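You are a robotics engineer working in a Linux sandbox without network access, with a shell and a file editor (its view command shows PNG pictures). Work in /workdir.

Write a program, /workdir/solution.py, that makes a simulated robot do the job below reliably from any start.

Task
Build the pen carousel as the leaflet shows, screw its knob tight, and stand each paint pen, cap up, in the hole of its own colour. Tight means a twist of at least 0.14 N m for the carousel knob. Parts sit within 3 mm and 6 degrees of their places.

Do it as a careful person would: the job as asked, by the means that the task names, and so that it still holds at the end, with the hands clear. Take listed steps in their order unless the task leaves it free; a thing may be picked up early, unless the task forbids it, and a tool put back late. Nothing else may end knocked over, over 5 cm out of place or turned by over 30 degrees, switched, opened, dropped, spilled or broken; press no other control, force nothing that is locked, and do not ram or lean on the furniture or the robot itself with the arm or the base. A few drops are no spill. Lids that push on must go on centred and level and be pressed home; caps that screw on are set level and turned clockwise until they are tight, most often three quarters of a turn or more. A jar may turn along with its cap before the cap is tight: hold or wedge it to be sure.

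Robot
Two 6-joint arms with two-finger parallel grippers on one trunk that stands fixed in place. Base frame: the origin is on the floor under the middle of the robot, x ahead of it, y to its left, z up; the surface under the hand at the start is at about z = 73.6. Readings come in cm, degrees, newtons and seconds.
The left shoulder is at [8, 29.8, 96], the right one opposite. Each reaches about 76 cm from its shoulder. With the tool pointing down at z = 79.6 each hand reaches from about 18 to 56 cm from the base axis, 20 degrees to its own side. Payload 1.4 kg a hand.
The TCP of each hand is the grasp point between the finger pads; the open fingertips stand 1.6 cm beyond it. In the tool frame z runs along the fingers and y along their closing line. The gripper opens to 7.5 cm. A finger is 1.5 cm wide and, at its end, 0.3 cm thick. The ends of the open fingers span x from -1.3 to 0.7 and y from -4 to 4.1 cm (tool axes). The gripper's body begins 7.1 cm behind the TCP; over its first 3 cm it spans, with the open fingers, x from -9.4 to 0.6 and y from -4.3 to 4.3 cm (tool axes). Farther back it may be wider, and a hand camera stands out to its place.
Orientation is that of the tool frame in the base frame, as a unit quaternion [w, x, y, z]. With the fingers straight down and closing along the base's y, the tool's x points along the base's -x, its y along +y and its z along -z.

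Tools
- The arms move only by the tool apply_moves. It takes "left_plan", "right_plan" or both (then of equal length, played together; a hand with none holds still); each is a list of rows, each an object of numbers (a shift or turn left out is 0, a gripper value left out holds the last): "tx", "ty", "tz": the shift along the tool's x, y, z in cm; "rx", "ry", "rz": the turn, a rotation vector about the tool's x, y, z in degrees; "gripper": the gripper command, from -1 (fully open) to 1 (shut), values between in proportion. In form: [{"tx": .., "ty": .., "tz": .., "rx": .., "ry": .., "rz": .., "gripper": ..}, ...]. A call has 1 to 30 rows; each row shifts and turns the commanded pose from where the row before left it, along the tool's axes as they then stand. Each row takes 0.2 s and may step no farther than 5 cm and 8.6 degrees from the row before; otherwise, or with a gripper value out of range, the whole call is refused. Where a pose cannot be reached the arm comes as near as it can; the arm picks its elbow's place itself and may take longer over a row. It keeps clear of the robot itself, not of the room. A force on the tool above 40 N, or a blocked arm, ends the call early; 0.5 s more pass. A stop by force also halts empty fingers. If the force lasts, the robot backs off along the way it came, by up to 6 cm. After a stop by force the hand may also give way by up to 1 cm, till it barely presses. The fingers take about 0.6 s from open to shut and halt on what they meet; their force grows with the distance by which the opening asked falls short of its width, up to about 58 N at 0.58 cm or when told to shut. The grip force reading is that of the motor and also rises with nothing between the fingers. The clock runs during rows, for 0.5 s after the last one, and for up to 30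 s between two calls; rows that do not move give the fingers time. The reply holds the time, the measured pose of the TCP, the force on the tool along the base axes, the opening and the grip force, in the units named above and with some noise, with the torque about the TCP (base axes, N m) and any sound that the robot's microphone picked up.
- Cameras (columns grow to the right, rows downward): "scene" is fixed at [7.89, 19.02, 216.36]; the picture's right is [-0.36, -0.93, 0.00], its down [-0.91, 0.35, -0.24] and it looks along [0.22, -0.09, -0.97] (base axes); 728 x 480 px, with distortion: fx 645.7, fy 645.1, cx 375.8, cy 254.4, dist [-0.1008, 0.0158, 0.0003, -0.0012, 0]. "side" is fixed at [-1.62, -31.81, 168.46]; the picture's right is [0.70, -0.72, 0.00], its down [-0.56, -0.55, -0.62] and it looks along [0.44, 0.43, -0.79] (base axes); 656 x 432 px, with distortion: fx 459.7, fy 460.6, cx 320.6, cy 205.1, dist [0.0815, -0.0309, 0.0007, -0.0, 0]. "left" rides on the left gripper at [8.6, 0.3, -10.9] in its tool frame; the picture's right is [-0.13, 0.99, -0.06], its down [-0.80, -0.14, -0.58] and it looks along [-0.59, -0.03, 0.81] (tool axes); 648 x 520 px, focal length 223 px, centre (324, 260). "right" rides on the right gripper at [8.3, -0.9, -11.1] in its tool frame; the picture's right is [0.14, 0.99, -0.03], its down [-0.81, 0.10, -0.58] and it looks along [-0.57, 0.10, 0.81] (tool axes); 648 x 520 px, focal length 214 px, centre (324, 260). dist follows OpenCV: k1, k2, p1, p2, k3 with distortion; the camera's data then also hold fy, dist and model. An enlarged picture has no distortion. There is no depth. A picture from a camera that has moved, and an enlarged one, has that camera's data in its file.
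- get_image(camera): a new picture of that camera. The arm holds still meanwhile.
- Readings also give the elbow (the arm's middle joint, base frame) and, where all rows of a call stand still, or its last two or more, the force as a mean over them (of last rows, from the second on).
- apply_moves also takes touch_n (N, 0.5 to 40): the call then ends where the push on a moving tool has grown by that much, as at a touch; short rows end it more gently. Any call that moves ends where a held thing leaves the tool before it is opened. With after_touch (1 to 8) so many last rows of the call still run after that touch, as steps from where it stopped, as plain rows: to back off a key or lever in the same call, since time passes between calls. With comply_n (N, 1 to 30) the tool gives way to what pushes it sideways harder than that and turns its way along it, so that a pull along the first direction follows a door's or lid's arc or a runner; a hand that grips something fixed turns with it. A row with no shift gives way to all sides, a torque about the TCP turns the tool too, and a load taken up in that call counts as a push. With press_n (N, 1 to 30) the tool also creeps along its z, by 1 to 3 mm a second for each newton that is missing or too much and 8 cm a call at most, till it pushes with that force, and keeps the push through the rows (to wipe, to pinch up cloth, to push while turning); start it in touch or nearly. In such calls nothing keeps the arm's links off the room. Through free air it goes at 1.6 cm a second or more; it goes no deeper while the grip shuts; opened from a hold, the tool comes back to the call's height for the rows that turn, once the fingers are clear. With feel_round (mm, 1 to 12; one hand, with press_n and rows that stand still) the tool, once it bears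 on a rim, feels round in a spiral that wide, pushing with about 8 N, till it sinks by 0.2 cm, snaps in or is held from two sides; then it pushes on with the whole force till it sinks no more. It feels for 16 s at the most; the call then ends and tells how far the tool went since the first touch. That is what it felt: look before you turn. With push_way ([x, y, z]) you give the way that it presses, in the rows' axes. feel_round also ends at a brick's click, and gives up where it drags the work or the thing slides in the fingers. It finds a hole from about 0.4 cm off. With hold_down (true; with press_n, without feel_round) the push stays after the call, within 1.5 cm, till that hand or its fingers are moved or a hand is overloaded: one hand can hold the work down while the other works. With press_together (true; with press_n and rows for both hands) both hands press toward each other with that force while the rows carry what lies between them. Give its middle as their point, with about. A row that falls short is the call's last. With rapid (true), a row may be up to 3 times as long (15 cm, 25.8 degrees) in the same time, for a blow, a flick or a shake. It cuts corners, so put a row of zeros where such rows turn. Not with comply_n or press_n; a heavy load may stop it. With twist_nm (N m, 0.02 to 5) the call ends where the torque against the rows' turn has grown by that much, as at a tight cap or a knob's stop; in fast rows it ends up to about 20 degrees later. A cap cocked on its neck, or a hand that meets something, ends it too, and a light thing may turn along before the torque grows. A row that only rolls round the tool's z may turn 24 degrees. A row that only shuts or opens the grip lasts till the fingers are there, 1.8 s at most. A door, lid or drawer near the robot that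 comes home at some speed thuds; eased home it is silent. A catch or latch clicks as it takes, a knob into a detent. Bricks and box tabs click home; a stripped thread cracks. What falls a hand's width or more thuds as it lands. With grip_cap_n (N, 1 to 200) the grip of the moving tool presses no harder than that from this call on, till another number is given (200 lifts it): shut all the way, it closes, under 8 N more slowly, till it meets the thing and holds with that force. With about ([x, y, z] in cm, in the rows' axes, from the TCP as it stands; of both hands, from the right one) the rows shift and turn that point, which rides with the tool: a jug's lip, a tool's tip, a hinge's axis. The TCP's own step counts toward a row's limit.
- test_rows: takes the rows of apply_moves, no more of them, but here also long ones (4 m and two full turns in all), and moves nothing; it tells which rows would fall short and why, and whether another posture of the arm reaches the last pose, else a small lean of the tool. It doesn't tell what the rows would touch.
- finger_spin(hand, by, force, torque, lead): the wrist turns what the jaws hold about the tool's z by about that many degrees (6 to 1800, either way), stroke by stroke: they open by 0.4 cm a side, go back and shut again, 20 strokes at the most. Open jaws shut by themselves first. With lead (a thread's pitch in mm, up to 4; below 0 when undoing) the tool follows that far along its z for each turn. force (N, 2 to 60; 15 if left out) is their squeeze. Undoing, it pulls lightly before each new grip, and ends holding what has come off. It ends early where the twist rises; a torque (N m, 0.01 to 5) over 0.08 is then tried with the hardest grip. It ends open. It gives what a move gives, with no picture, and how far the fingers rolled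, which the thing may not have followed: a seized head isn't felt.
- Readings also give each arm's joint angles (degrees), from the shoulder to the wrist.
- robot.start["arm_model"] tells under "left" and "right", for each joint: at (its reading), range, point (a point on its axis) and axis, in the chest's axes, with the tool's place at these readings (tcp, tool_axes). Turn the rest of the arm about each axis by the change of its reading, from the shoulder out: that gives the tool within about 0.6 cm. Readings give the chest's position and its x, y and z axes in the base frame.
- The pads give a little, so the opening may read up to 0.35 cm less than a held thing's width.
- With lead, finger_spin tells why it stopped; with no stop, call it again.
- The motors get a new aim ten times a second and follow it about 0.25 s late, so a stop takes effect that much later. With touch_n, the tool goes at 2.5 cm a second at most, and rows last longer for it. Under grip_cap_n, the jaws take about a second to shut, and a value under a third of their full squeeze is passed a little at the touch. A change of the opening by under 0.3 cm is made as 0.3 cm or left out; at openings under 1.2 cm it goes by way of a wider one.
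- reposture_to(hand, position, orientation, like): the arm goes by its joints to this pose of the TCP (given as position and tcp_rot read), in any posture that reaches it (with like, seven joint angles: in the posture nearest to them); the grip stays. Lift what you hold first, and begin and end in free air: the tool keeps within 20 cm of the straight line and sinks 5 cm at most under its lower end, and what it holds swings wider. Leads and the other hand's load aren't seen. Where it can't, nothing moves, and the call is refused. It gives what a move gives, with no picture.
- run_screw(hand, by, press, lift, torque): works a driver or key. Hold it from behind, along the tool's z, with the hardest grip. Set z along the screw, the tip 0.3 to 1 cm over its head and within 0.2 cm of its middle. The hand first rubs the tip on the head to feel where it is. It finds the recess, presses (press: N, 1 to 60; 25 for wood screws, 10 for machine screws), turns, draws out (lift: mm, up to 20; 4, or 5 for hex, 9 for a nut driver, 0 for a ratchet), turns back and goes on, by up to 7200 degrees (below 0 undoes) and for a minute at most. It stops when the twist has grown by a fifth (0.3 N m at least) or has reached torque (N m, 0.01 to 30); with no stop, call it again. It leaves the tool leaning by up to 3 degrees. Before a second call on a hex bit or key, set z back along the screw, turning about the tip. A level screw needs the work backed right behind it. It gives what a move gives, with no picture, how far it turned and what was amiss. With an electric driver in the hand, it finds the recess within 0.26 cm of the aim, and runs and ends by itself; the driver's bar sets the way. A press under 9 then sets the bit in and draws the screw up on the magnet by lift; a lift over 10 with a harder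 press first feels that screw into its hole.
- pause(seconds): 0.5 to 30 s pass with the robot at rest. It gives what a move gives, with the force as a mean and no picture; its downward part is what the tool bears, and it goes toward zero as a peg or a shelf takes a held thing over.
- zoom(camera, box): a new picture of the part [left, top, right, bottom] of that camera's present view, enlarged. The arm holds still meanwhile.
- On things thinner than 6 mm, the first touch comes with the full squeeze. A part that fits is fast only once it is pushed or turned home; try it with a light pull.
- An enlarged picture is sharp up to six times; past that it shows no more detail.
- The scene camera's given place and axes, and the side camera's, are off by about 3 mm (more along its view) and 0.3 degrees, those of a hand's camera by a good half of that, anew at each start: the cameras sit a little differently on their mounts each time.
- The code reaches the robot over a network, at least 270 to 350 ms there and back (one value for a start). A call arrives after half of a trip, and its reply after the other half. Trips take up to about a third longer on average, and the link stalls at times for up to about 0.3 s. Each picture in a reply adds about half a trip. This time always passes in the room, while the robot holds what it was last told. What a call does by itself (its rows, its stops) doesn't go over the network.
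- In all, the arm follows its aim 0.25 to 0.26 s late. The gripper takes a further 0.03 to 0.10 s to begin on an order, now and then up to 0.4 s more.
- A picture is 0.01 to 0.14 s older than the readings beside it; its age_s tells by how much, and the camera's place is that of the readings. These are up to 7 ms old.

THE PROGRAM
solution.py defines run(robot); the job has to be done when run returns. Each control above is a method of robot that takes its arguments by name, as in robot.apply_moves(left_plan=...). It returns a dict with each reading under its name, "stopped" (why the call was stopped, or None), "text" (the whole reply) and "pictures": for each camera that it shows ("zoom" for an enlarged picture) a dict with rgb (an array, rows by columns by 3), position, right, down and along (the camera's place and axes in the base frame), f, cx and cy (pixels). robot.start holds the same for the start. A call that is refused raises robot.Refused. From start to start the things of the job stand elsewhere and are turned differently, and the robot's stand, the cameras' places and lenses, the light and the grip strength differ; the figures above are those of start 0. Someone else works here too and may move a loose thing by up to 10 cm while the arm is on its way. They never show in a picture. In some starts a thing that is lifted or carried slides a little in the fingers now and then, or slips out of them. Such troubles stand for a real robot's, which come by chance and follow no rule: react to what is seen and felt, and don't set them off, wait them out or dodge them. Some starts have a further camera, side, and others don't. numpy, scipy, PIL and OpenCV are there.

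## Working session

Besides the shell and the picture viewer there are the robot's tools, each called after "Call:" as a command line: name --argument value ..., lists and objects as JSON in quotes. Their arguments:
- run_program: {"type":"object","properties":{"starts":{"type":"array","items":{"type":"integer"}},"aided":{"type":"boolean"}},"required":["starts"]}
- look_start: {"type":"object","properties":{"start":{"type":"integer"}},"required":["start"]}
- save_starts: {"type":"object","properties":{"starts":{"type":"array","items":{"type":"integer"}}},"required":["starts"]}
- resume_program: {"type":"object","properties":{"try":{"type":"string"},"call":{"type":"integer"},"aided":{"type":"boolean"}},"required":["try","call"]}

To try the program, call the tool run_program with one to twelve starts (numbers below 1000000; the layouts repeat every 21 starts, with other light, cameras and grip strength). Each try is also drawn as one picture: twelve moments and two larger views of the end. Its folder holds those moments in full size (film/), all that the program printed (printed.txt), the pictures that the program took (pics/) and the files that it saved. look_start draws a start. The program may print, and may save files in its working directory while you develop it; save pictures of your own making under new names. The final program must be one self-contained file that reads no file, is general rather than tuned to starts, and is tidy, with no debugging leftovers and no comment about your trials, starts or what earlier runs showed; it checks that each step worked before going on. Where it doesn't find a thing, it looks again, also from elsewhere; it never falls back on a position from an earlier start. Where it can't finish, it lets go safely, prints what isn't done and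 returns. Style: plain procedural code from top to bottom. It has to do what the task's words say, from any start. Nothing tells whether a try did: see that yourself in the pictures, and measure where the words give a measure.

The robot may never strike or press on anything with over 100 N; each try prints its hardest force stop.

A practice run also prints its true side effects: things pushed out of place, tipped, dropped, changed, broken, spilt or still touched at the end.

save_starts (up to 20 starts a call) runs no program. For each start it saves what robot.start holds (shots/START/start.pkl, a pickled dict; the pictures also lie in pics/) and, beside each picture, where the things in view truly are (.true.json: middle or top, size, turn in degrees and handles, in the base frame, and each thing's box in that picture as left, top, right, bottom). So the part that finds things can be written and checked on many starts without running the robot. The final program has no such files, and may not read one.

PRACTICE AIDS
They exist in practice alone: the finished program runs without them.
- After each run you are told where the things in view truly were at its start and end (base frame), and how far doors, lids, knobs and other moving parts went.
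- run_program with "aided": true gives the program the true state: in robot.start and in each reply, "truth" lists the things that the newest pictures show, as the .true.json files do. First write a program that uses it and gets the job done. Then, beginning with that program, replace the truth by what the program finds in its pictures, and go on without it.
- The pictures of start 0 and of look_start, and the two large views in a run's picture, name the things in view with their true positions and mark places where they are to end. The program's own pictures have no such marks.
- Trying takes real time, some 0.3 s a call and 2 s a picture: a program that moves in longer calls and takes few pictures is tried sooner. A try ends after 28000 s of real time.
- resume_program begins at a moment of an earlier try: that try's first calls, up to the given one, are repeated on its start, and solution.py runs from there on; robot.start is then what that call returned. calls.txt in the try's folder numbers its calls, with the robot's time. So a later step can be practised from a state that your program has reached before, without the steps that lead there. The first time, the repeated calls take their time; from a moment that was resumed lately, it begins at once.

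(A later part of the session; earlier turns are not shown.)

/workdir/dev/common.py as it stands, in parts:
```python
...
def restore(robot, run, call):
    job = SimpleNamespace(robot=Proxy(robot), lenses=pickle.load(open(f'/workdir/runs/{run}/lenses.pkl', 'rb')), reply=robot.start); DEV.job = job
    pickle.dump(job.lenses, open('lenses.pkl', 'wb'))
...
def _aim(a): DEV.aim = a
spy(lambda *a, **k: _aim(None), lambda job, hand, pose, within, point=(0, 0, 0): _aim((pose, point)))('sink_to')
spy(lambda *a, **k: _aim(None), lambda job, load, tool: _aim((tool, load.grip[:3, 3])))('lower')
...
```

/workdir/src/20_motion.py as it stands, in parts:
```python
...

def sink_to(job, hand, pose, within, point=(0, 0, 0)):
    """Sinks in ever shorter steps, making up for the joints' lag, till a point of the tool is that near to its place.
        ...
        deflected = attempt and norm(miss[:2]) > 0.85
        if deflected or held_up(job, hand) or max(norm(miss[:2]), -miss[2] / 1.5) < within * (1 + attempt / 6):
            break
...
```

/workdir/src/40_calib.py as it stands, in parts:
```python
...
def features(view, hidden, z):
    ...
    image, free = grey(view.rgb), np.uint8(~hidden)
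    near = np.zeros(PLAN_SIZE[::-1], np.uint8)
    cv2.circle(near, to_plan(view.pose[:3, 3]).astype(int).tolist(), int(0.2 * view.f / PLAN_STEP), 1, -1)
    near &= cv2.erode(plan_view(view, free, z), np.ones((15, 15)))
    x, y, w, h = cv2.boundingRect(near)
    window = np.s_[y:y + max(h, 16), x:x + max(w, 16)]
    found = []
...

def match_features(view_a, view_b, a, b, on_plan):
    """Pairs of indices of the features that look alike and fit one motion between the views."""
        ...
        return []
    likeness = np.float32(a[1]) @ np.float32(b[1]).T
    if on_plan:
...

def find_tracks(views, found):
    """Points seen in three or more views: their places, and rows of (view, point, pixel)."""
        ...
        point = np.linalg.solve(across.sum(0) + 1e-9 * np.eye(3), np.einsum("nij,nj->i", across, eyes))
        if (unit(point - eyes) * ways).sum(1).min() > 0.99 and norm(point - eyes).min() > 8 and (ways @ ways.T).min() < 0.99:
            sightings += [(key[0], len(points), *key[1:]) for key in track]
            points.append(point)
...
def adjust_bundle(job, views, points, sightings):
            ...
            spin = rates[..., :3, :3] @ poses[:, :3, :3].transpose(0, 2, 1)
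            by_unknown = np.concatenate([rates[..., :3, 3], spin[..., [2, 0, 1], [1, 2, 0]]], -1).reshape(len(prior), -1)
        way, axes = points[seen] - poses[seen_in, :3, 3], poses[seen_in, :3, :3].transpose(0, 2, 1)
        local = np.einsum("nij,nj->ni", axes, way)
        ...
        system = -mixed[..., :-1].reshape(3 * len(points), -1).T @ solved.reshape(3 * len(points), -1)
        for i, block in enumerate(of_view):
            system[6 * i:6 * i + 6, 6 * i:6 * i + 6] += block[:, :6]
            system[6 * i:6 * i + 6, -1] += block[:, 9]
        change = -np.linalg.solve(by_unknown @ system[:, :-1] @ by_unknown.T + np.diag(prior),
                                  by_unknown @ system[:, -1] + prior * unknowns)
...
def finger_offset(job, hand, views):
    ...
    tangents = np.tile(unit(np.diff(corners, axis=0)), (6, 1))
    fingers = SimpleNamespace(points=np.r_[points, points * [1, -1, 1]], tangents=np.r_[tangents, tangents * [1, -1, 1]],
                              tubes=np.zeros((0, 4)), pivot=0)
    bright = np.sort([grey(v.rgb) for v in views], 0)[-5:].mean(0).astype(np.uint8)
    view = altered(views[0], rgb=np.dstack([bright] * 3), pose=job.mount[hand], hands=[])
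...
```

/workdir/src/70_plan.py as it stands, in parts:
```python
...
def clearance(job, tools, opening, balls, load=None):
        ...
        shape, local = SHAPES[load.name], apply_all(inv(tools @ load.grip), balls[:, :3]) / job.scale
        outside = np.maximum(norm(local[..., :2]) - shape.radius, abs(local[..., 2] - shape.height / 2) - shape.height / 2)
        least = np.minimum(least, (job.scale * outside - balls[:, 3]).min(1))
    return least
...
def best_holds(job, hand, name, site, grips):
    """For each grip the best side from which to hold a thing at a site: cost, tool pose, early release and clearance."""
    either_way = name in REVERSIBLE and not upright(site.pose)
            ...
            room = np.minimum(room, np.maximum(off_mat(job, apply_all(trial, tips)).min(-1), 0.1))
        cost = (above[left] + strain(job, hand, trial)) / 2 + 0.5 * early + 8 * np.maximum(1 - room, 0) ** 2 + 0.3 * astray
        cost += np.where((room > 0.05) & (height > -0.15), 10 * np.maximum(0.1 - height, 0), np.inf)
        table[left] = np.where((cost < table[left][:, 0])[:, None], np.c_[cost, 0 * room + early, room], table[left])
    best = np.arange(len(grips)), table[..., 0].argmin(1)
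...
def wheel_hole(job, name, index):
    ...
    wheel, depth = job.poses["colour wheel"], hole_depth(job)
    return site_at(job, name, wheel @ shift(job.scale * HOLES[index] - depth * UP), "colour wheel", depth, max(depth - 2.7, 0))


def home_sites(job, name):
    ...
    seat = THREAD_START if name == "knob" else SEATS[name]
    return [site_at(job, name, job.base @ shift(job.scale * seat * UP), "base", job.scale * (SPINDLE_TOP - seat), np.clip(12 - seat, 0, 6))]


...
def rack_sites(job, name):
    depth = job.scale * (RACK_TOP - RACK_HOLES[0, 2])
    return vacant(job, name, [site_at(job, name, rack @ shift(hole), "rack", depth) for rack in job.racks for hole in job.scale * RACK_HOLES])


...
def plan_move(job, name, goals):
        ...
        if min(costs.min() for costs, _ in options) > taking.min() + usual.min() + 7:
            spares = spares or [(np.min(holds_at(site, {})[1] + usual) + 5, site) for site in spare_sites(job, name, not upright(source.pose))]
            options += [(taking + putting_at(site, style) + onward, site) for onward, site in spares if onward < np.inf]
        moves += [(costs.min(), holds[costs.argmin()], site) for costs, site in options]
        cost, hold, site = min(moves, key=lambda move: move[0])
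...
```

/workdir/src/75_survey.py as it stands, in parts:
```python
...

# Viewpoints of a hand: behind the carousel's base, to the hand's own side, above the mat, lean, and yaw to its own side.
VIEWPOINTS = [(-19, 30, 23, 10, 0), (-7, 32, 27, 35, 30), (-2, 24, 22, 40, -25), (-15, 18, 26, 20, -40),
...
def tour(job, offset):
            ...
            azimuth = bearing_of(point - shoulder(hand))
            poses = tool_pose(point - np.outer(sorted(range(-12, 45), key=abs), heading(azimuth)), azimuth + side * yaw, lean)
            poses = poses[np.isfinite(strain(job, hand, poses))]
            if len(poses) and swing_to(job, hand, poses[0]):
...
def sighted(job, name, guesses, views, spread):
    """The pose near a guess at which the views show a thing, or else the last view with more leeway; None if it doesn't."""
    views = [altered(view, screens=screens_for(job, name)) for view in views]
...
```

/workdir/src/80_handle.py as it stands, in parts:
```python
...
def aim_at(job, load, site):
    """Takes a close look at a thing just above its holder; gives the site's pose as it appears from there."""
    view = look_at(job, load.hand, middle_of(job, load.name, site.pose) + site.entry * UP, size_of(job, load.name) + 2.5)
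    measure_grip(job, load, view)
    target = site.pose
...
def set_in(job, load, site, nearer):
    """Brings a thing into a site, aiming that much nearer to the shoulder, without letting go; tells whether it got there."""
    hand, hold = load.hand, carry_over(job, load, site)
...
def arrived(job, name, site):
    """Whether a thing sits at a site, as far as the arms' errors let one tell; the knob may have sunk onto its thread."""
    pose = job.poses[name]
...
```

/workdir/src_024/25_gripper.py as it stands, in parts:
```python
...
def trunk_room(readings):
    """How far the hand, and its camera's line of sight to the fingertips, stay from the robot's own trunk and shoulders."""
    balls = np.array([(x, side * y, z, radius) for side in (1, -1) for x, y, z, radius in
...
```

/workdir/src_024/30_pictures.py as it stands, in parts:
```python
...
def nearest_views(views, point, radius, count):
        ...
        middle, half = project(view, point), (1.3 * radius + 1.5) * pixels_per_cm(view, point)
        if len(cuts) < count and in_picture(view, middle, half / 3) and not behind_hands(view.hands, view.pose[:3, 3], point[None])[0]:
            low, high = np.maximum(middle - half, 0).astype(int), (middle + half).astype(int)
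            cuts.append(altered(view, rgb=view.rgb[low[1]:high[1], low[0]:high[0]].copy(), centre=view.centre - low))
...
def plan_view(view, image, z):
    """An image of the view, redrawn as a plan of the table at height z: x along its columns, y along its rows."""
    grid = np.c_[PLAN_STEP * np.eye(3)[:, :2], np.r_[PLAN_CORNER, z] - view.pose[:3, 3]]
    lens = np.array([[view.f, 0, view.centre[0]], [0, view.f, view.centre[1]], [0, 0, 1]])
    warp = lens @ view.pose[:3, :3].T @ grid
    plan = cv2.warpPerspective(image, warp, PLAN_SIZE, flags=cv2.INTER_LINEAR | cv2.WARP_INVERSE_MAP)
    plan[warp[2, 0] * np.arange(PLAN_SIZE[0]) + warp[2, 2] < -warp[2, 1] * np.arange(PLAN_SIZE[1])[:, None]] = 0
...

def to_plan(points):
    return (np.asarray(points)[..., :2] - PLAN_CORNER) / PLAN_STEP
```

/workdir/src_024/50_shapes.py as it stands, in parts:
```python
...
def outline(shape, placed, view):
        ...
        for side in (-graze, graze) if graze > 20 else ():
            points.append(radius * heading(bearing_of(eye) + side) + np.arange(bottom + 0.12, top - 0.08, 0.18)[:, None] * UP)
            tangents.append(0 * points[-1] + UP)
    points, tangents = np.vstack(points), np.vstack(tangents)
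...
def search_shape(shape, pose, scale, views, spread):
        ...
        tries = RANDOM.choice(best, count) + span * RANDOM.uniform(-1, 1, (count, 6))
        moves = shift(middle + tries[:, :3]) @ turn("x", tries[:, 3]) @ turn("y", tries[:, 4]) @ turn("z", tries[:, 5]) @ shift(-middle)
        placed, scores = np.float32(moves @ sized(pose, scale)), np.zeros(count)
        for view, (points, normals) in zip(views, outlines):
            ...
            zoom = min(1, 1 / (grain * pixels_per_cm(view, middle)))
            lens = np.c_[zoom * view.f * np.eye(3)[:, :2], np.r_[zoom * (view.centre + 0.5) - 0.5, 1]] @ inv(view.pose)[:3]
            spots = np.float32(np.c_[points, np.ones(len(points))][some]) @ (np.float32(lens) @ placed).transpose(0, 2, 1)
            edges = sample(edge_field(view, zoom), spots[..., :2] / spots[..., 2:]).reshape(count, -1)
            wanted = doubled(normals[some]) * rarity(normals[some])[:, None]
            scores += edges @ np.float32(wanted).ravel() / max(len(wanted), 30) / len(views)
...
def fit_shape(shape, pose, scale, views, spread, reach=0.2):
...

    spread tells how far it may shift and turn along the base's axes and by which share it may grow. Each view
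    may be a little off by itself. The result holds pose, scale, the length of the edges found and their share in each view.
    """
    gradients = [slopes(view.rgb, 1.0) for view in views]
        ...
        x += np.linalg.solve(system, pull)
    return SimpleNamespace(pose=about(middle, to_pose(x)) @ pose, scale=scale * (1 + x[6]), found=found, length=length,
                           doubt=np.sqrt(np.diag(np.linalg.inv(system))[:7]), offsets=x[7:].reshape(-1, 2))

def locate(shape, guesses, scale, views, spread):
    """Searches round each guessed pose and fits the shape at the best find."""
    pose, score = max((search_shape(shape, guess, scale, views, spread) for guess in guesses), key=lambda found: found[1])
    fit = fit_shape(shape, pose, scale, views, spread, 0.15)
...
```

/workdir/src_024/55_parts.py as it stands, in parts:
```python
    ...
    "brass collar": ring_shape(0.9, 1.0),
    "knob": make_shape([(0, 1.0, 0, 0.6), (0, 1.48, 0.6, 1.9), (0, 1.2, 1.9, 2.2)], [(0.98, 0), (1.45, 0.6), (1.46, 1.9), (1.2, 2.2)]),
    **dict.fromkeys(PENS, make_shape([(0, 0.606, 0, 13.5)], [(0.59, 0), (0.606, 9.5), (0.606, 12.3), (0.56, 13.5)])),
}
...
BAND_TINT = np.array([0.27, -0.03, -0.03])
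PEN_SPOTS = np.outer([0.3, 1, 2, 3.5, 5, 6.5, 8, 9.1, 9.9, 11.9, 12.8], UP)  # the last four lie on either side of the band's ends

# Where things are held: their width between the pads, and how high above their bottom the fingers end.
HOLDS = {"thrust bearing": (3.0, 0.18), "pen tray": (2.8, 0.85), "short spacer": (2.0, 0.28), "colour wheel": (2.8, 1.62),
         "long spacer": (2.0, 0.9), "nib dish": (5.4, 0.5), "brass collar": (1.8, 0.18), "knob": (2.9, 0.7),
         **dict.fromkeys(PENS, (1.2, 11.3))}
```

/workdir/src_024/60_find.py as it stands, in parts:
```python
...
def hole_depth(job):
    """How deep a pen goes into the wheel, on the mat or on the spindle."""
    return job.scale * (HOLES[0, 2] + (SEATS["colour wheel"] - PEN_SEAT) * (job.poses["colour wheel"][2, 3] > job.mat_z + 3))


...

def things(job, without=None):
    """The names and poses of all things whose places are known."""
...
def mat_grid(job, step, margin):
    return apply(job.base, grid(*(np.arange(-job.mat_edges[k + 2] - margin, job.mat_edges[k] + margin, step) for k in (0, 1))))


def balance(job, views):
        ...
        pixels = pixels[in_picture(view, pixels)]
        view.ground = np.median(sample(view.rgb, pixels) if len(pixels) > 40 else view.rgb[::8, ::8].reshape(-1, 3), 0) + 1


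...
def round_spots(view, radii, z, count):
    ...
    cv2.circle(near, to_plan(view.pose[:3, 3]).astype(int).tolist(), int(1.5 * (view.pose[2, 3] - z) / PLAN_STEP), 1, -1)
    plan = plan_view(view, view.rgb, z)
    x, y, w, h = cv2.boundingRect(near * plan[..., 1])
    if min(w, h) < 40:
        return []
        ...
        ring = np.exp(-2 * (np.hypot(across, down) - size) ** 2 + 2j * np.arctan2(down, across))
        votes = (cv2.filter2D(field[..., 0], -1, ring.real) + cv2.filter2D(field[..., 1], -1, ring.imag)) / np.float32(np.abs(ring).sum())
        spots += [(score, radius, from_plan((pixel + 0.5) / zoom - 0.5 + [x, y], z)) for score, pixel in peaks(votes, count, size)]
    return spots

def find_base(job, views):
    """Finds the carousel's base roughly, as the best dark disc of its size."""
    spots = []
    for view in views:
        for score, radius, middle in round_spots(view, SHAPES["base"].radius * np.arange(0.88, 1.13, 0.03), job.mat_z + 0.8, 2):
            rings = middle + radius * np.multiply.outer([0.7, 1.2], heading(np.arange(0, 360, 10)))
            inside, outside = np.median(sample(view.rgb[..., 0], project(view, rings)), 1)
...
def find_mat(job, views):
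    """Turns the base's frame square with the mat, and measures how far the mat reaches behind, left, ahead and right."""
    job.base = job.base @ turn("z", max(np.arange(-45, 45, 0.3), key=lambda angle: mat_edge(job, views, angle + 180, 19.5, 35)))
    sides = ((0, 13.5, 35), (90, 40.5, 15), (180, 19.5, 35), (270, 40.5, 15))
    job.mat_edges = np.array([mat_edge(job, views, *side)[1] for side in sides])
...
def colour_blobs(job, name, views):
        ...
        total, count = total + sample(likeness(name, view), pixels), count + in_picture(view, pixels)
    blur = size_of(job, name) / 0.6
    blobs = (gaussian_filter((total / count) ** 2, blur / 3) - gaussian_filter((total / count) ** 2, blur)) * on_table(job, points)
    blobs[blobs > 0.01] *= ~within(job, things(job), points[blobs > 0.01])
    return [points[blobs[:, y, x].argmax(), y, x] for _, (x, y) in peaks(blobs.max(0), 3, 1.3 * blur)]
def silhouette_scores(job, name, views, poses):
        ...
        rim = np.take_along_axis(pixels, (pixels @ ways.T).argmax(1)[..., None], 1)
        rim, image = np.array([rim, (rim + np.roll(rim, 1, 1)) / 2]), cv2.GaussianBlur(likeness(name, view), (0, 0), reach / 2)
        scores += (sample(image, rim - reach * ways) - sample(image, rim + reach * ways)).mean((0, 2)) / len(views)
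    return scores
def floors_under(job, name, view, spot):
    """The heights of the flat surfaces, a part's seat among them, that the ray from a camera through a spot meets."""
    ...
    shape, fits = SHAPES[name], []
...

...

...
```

```bash
cd /workdir && rm -rf src_pre && cp -r src src_pre && cd tools && python3 - <<'E'
from ed import *
import os
os.chdir('../src')
p='20_motion.py'
sub(p,'def sink_to(job, hand, pose, within, point','def sink_to(job, hand, pose, near, point')
sub(p,'< within * (1 + attempt / 6)','< near * (1 + attempt / 6)')
p='25_gripper.py'
sub(p,"""How far the hand, and its camera's line of sight to the fingertips, stay from the robot's own trunk and shoulders.""","""How far the hand, and its camera's line of sight to the fingertips, stay from the trunk and shoulders.""")
p='30_pictures.py'
sub(p,"""        if len(cuts) < count and in_picture(view, middle, half / 3) and not behind_hands(view.hands, view.pose[:3, 3], point[None])[0]:
""","""        wanted = len(cuts) < count and in_picture(view, middle, half / 3)
        if wanted and not behind_hands(view.hands, view.pose[:3, 3], point[None])[0]:
""")
sub(p,"    grid = np.c_[PLAN_STEP","    table = np.c_[PLAN_STEP")
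sub(p,".T @ grid\n",".T @ table\n")
p='40_calib.py'
s=open(p).read(); i=s.index('def match_features'); j=s.index('def find_tracks'); s=s[:i]+s[i:j].replace('likeness','alike')+s[j:]; open(p,'w').write(s)
sub(p,"""        if (unit(point - eyes) * ways).sum(1).min() > 0.99 and norm(point - eyes).min() > 8 and (ways @ ways.T).min() < 0.99:
""","""        rays_meet = (unit(point - eyes) * ways).sum(1).min() > 0.99
        if rays_meet and norm(point - eyes).min() > 8 and (ways @ ways.T).min() < 0.99:
""")
sub(p,"""            by_unknown = np.concatenate([rates[..., :3, 3], spin[..., [2, 0, 1], [1, 2, 0]]], -1).reshape(len(prior), -1)
""","""            by_unknown = np.dstack([rates[..., :3, 3], spin[..., [2, 0, 1], [1, 2, 0]]]).reshape(len(prior), -1)
""")
sub(p,"""        for i, block in enumerate(of_view):
            system[6 * i:6 * i + 6, 6 * i:6 * i + 6] += block[:, :6]
            system[6 * i:6 * i + 6, -1] += block[:, 9]
""","""        for i, sums in enumerate(of_view):
            system[6 * i:6 * i + 6, 6 * i:6 * i + 6] += sums[:, :6]
            system[6 * i:6 * i + 6, -1] += sums[:, 9]
""")
sub(p,"""    fingers = SimpleNamespace(points=np.r_[points, points * [1, -1, 1]], tangents=np.r_[tangents, tangents * [1, -1, 1]],
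                              tubes=np.zeros((0, 4)), pivot=0)
""","""    fingers = SimpleNamespace(points=np.r_[points, points * [1, -1, 1]], tubes=np.zeros((0, 4)), pivot=0,
                              tangents=np.r_[tangents, tangents * [1, -1, 1]])
""")
p='50_shapes.py'
sub(p,"""            points.append(radius * heading(bearing_of(eye) + side) + np.arange(bottom + 0.12, top - 0.08, 0.18)[:, None] * UP)
""","""            flank = radius * heading(bearing_of(eye) + side)
            points.append(flank + np.outer(np.arange(bottom + 0.12, top - 0.08, 0.18), UP))
""")
sub(p,"""        moves = shift(middle + tries[:, :3]) @ turn("x", tries[:, 3]) @ turn("y", tries[:, 4]) @ turn("z", tries[:, 5]) @ shift(-middle)
""","""        turns = turn("x", tries[:, 3]) @ turn("y", tries[:, 4]) @ turn("z", tries[:, 5])
        moves = shift(middle + tries[:, :3]) @ turns @ shift(-middle)
""")
sub(p,"""            lens = np.c_[zoom * view.f * np.eye(3)[:, :2], np.r_[zoom * (view.centre + 0.5) - 0.5, 1]] @ inv(view.pose)[:3]
            spots = np.float32(np.c_[points, np.ones(len(points))][some]) @ (np.float32(lens) @ placed).transpose(0, 2, 1)
""","""            lens = np.c_[zoom * view.f * np.eye(3)[:, :2], np.r_[zoom * (view.centre + 0.5) - 0.5, 1]]
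            to_pixels = np.float32(lens @ inv(view.pose)[:3]) @ placed
            spots = np.float32(np.c_[points, np.ones(len(points))][some]) @ to_pixels.transpose(0, 2, 1)
""")
sub(p,"""    spread tells how far it may shift and turn along the base's axes and by which share it may grow. Each view
    may be a little off by itself. The result holds pose, scale, the length of the edges found and their share in each view.
""","""    spread tells how far it may shift and turn along the base's axes and by which share it may grow. Each view may be a
    little off by itself. The result holds pose, scale, the length of the edges found and their share in each view.
""")
sub(p,"""found=found, length=length,
                           doubt=np.sqrt(np.diag(np.linalg.inv(system))[:7]), offsets=x[7:].reshape(-1, 2))""","found=found, length=length)")
between(p,"    pose, score = max((search_shape",None,"""    finds = [search_shape(shape, guess, scale, views, spread) for guess in guesses]
    pose, _ = max(finds, key=lambda find: find[1])
    return fit_shape(shape, pose, scale, views, spread, 0.15)
""")
p='55_parts.py'
sub(p,"(0, 1.2, 1.9, 2.2)], [(0.98","(0, 1.2, 1.9, 2.2)],\n                       [(0.98")
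sub(p,"PEN_SPOTS = np.outer([0.3, 1, 2, 3.5, 5, 6.5, 8, 9.1, 9.9, 11.9, 12.8], UP)  # the last four lie on either side of the band's ends\n",
"\n# Points along a pen; the last four lie on either side of its band's ends.\nPEN_SPOTS = np.outer([0.3, 1, 2, 3.5, 5, 6.5, 8, 9.1, 9.9, 11.9, 12.8], UP)\n")
between(p,'HOLDS = {',None,'''HOLDS = {"thrust bearing": (3.0, 0.18), "pen tray": (2.8, 0.85), "short spacer": (2.0, 0.28),
         "colour wheel": (2.8, 1.62), "long spacer": (2.0, 0.9), "nib dish": (5.4, 0.5), "brass collar": (1.8, 0.18),
         "knob": (2.9, 0.7), **dict.fromkeys(PENS, (1.2, 11.3))}
''')
p='60_find.py'
sub(p,"""    return job.scale * (HOLES[0, 2] + (SEATS["colour wheel"] - PEN_SEAT) * (job.poses["colour wheel"][2, 3] > job.mat_z + 3))
""","""    on_spindle = job.poses["colour wheel"][2, 3] > job.mat_z + 3
    return job.scale * (HOLES[0, 2] + (SEATS["colour wheel"] - PEN_SEAT) * on_spindle)
""")
s=open(p).read(); i=s.index('def on_table'); j=s.index('def pen_planes'); f=s[i:j]; s=s[:i]+s[j:]; s=s.replace('def things(',f+'def things('); open(p,'w').write(s)
sub(p,"""    return apply(job.base, grid(*(np.arange(-job.mat_edges[k + 2] - margin, job.mat_edges[k] + margin, step) for k in (0, 1))))
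""","""    behind, left, ahead, right = job.mat_edges + margin
    return apply(job.base, grid(np.arange(-ahead, behind, step), np.arange(-right, left, step)))
""")
sub(p,"""        view.ground = np.median(sample(view.rgb, pixels) if len(pixels) > 40 else view.rgb[::8, ::8].reshape(-1, 3), 0) + 1
""","""        colours = sample(view.rgb, pixels) if len(pixels) > 40 else view.rgb[::8, ::8].reshape(-1, 3)
        view.ground = np.median(colours, 0) + 1
""")
sub(p,"""    near = np.zeros(PLAN_SIZE[::-1], np.uint8)
    cv2.circle(near, to_plan(view.pose[:3, 3]).astype(int).tolist(), int(1.5 * (view.pose[2, 3] - z) / PLAN_STEP), 1, -1)
    plan = plan_view(view, view.rgb, z)
    x, y, w, h = cv2.boundingRect(near * plan[..., 1])
""","""    plan = plan_view(view, view.rgb, z)
    x, y, w, h = cv2.boundingRect(under_camera(view, 1.5 * (view.pose[2, 3] - z)) * plan[..., 1])
""")
sub('40_calib.py',"""    near = np.zeros(PLAN_SIZE[::-1], np.uint8)
    cv2.circle(near, to_plan(view.pose[:3, 3]).astype(int).tolist(), int(0.2 * view.f / PLAN_STEP), 1, -1)
    near &= cv2.erode(""","""    near = under_camera(view, 0.2 * view.f) & cv2.erode(""")
between('30_pictures.py',"def to_plan",None,'''def under_camera(view, radius):
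    """A mask of the plan: the table within that radius of the spot below a view's camera."""
    middle = ((view.pose[:2, 3] - PLAN_CORNER) / PLAN_STEP).astype(int).tolist()
    return cv2.circle(np.zeros(PLAN_SIZE[::-1], np.uint8), middle, int(radius / PLAN_STEP), 1, -1)
''')
sub(p,"""        votes = (cv2.filter2D(field[..., 0], -1, ring.real) + cv2.filter2D(field[..., 1], -1, ring.imag)) / np.float32(np.abs(ring).sum())
        spots += [(score, radius, from_plan((pixel + 0.5) / zoom - 0.5 + [x, y], z)) for score, pixel in peaks(votes, count, size)]
""","""        votes = cv2.filter2D(field[..., 0], -1, ring.real) + cv2.filter2D(field[..., 1], -1, ring.imag)
        for score, pixel in peaks(votes / np.float32(np.abs(ring).sum()), count, size):
            spots.append((score, radius, from_plan((pixel + 0.5) / zoom - 0.5 + [x, y], z)))
""")
sub(p,"""    spots = []
    for view in views:
        for score, radius, middle in round_spots(view, SHAPES["base"].radius * np.arange(0.88, 1.13, 0.03), job.mat_z + 0.8, 2):
""","""    radii, spots = SHAPES["base"].radius * np.arange(0.88, 1.13, 0.03), []
    for view in views:
        for score, radius, middle in round_spots(view, radii, job.mat_z + 0.8, 2):
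""")
sub(p,'''    """Turns the base's frame square with the mat, and measures how far the mat reaches behind, left, ahead and right."""
    job.base = job.base @ turn("z", max(np.arange(-45, 45, 0.3), key=lambda angle: mat_edge(job, views, angle + 180, 19.5, 35)))
''','''    """Turns the base's frame square with the mat; measures how far the mat reaches behind, left, ahead and right."""
    square = max(np.arange(-45, 45, 0.3), key=lambda angle: mat_edge(job, views, angle + 180, 19.5, 35))
    job.base = job.base @ turn("z", square)
''')
sub(p,"""    blur = size_of(job, name) / 0.6
    blobs = (gaussian_filter((total / count) ** 2, blur / 3) - gaussian_filter((total / count) ** 2, blur)) * on_table(job, points)
""","""    votes, blur = (total / count) ** 2, size_of(job, name) / 0.6
    blobs = (gaussian_filter(votes, blur / 3) - gaussian_filter(votes, blur)) * on_table(job, points)
""")
sub(p,"""        rim, image = np.array([rim, (rim + np.roll(rim, 1, 1)) / 2]), cv2.GaussianBlur(likeness(name, view), (0, 0), reach / 2)
""","""        rim = np.array([rim, (rim + np.roll(rim, 1, 1)) / 2])
        image = cv2.GaussianBlur(likeness(name, view), (0, 0), reach / 2)
""")
sub(p,"""    mat, beyond = apply(job.base, apply(inv(job.base), spot) * [1, 1, 0])[2], off_mat(job, at_height(view, spot, job.mat_z + 1))
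""","""    mat = apply(job.base, apply(inv(job.base), spot) * [1, 1, 0])[2]
    beyond = off_mat(job, at_height(view, spot, job.mat_z + 1))
""")
sub(p,"Fits a part round the most promising guesses, and rates each fit by its edges and colour and by its silhouette.","Fits a part round the most promising guesses, and rates each fit by edges and colour and by silhouette.")
sub(p,"""                others = [apply(job.base, (job.scale * SEATS[name] + 1) * UP)] + (colour_blobs(job, name, views) if tipped else [])
                spots += [(spot, above[0]) for spot in others]
""","""                spots.append((apply(job.base, (job.scale * SEATS[name] + 1) * UP), above[0]))
            if tipped:
                spots += [(blob, above[0]) for blob in colour_blobs(job, name, views)]
""")
sub(p,"""                near, guesses = nearest_views(views, spot, size_of(job, name), 6), resting_poses(job, name, view, spot, tipped)
""","""                near = nearest_views(views, spot, size_of(job, name), 6)
                guesses = resting_poses(job, name, view, spot, tipped)
""")
sub(p,"""            if fit.name not in job.poses and merit > 0.6 and not within(job, job.poses.items(), middle_of(job, fit.name, fit.pose)):
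""","""            middle = middle_of(job, fit.name, fit.pose)
            if fit.name not in job.poses and merit > 0.6 and not within(job, job.poses.items(), middle):
""")
sub(p,"Lines that may be a pen's axis, the likeliest first, as points and directions: where planes from two views meet.","Lines (points and directions) in which planes from two views meet, the likeliest axis of a pen first.")
sub(p,"""    scores = flank_votes(job, views, points - 3 * axes, points + 3 * axes) - off_colour(TINTS[name] + TOP_LIGHT / 2, views, points)
    best = np.argsort(-scores)[:3000]
""","""    paint = off_colour(TINTS[name] + TOP_LIGHT / 2, views, points)
    best = np.argsort(paint - flank_votes(job, views, points - 3 * axes, points + 3 * axes))[:3000]
""")
sub(p,"""    untried = ~within(job, known, points)
""","""    untried, slides = ~within(job, known, points), shift(np.outer(np.arange(-13, 0, 0.2), UP))
""")
sub(p,"@ shift(np.outer(np.arange(-13, 0, 0.2), UP)) for way","@ slides for way")
p='70_plan.py'
sub(p,"""        outside = np.maximum(norm(local[..., :2]) - shape.radius, abs(local[..., 2] - shape.height / 2) - shape.height / 2)
""","""        outside = np.max([norm(local[..., :2]) - shape.radius, local[..., 2] - shape.height, -local[..., 2]], 0)
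""")
sub(p,"For each grip the best side from which to hold a thing at a site: cost, tool pose, early release and clearance.","For each grip the best side from which to hold a thing at a site: cost, tool pose, early release and room.")
sub(p,"""        cost = (above[left] + strain(job, hand, trial)) / 2 + 0.5 * early + 8 * np.maximum(1 - room, 0) ** 2 + 0.3 * astray
""","""        cost = (above[left] + strain(job, hand, trial)) / 2 + 0.5 * early
        cost += 8 * np.maximum(1 - room, 0) ** 2 + 0.3 * astray
""")
sub(p,"""    return site_at(job, name, wheel @ shift(job.scale * HOLES[index] - depth * UP), "colour wheel", depth, max(depth - 2.7, 0))
""","""    pose = wheel @ shift(job.scale * HOLES[index] - depth * UP)
    return site_at(job, name, pose, "colour wheel", depth, max(depth - 2.7, 0))
""")
sub(p,"""    return [site_at(job, name, job.base @ shift(job.scale * seat * UP), "base", job.scale * (SPINDLE_TOP - seat), np.clip(12 - seat, 0, 6))]
""","""    pose = job.base @ shift(job.scale * seat * UP)
    return [site_at(job, name, pose, "base", job.scale * (SPINDLE_TOP - seat), np.clip(12 - seat, 0, 6))]
""")
sub(p,"""    return vacant(job, name, [site_at(job, name, rack @ shift(hole), "rack", depth) for rack in job.racks for hole in job.scale * RACK_HOLES])
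""","""    poses = [rack @ shift(hole) for rack in job.racks for hole in job.scale * RACK_HOLES]
    return vacant(job, name, [site_at(job, name, pose, "rack", depth) for pose in poses])
""")
sub(p,"""            spares = spares or [(np.min(holds_at(site, {})[1] + usual) + 5, site) for site in spare_sites(job, name, not upright(source.pose))]
""","""            spares = spares or [(np.min(holds_at(site, {})[1] + usual) + 5, site)
                                for site in spare_sites(job, name, not upright(source.pose))]
""")
p='75_survey.py'
sub(p,"# Viewpoints of a hand: behind the carousel's base, to the hand's own side, above the mat, lean, and yaw to its own side.","# Viewpoints of a hand: behind the carousel's base, to the hand's own side, above the mat, lean, and yaw to that side.")
sub(p,"""            poses = tool_pose(point - np.outer(sorted(range(-12, 45), key=abs), heading(azimuth)), azimuth + side * yaw, lean)
""","""            points = point - np.outer(sorted(range(-12, 45), key=abs), heading(azimuth))
            poses = tool_pose(points, azimuth + side * yaw, lean)
""")
sub(p,"The pose near a guess at which the views show a thing, or else the last view with more leeway; None if it doesn't.","The pose near a guess at which the views, or the last one with more leeway, show a thing; else None.")
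p='80_handle.py'
sub(p,"""    view = look_at(job, load.hand, middle_of(job, load.name, site.pose) + site.entry * UP, size_of(job, load.name) + 2.5)
""","""    middle = middle_of(job, load.name, site.pose) + site.entry * UP
    view = look_at(job, load.hand, middle, size_of(job, load.name) + 2.5)
""")
sub(p,"Brings a thing into a site, aiming that much nearer to the shoulder, without letting go; tells whether it got there.","Brings a held thing into a site, aiming that much nearer to the shoulder; tells whether it got there.")
sub(p,"Whether a thing sits at a site, as far as the arms' errors let one tell; the knob may have sunk onto its thread.","Whether a thing sits at a site, as far as the arms' errors let one tell; the knob may be a turn lower.")
p='85_knob.py'
sub(p,"""    pose = sighted(job, "knob", [seat, lifted(seat, 0.8)], [close_view(job, hand, "knob", seat)], [0.08, 0.08, 0.25, 1, 1, 0, 0])
""","""    view = close_view(job, hand, "knob", seat)
    pose = sighted(job, "knob", [seat, lifted(seat, 0.8)], [view], [0.08, 0.08, 0.25, 1, 1, 0, 0])
""")
p='88_run.py'
between(p,"    job = SimpleNamespace(robot","    job.true_mount =","""    job = SimpleNamespace(robot=robot, lenses=lenses, joints={}, play=dict.fromkeys(SIDE, 0.0),
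                          errors=dict.fromkeys(SIDE, 0 * ERROR_SPREAD), poses={}, racks=[], scale=1.0,
                          mat_z=TABLE_Z + MAT_THICKNESS, setbacks=0)
    job.command = {hand: read_pose(robot.start, hand) for hand in SIDE}
    job.mount = {hand: inv(job.command[hand]) @ camera_pose(lenses[hand]) for hand in SIDE}
    job.mount["scene"] = camera_pose(lenses["scene"])
""")
between(p,'    print("Not done',None,'''    if undone:
        print("Not done:", undone)
    else:
        print("The carousel is built, its knob is tight and the pens stand in their holes.")
''')
E
cd .. && grep -n '.\{121,\}' src/*.py; grep -n 'to_plan\|\.score\|\.doubt\|\.offsets' src/*.py dev/common.py
cd tools; python3 - <<'E'
from ed import *
sub('off.py',"glob.glob('/workdir/src/[0-8]*.py')","glob.glob('/workdir/'+__import__('os').environ.get('SRC','src')+'/[0-8]*.py')")
sub('mock.py',"print('calls',R.calls,","print('calls',R.calls,'sum',R.sum,")
sub('mock.py',"s.calls=0;","s.calls=0; s.sum=0;")
sub('mock.py',"s.pose[h]=s.pose[h]@to_pose(six)","s.pose[h]=s.pose[h]@to_pose(six); s.sum+=abs(six).sum()")
E
export OPENBLAS_NUM_THREADS=1; (timeout 550 python3 mock.py 020_start50 1 1 2>&1 | tail -2) & (SRC=src_pre timeout 550 python3 mock.py 020_start50 1 1 2>&1 | tail -2); wait
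```

```text
The carousel is built, its knob is tight and the pens stand in their holes.
calls 812 sum 31460.979999999996 cpu 94.335866154
The carousel is built, its knob is tight and the pens stand in their holes.
calls 812 sum 31460.979999999996 cpu 95.044132555
```

```bash
cd /workdir && sed -i 's/lambda job, hand, pose, within, point/lambda job, hand, pose, near, point/' dev/common.py && tools/mk.sh && wc -l solution.py && df -h /workdir | tail -1
```

```text
2054 solution.py
/dev/vda        252G  6.4G   75G   8% /
```

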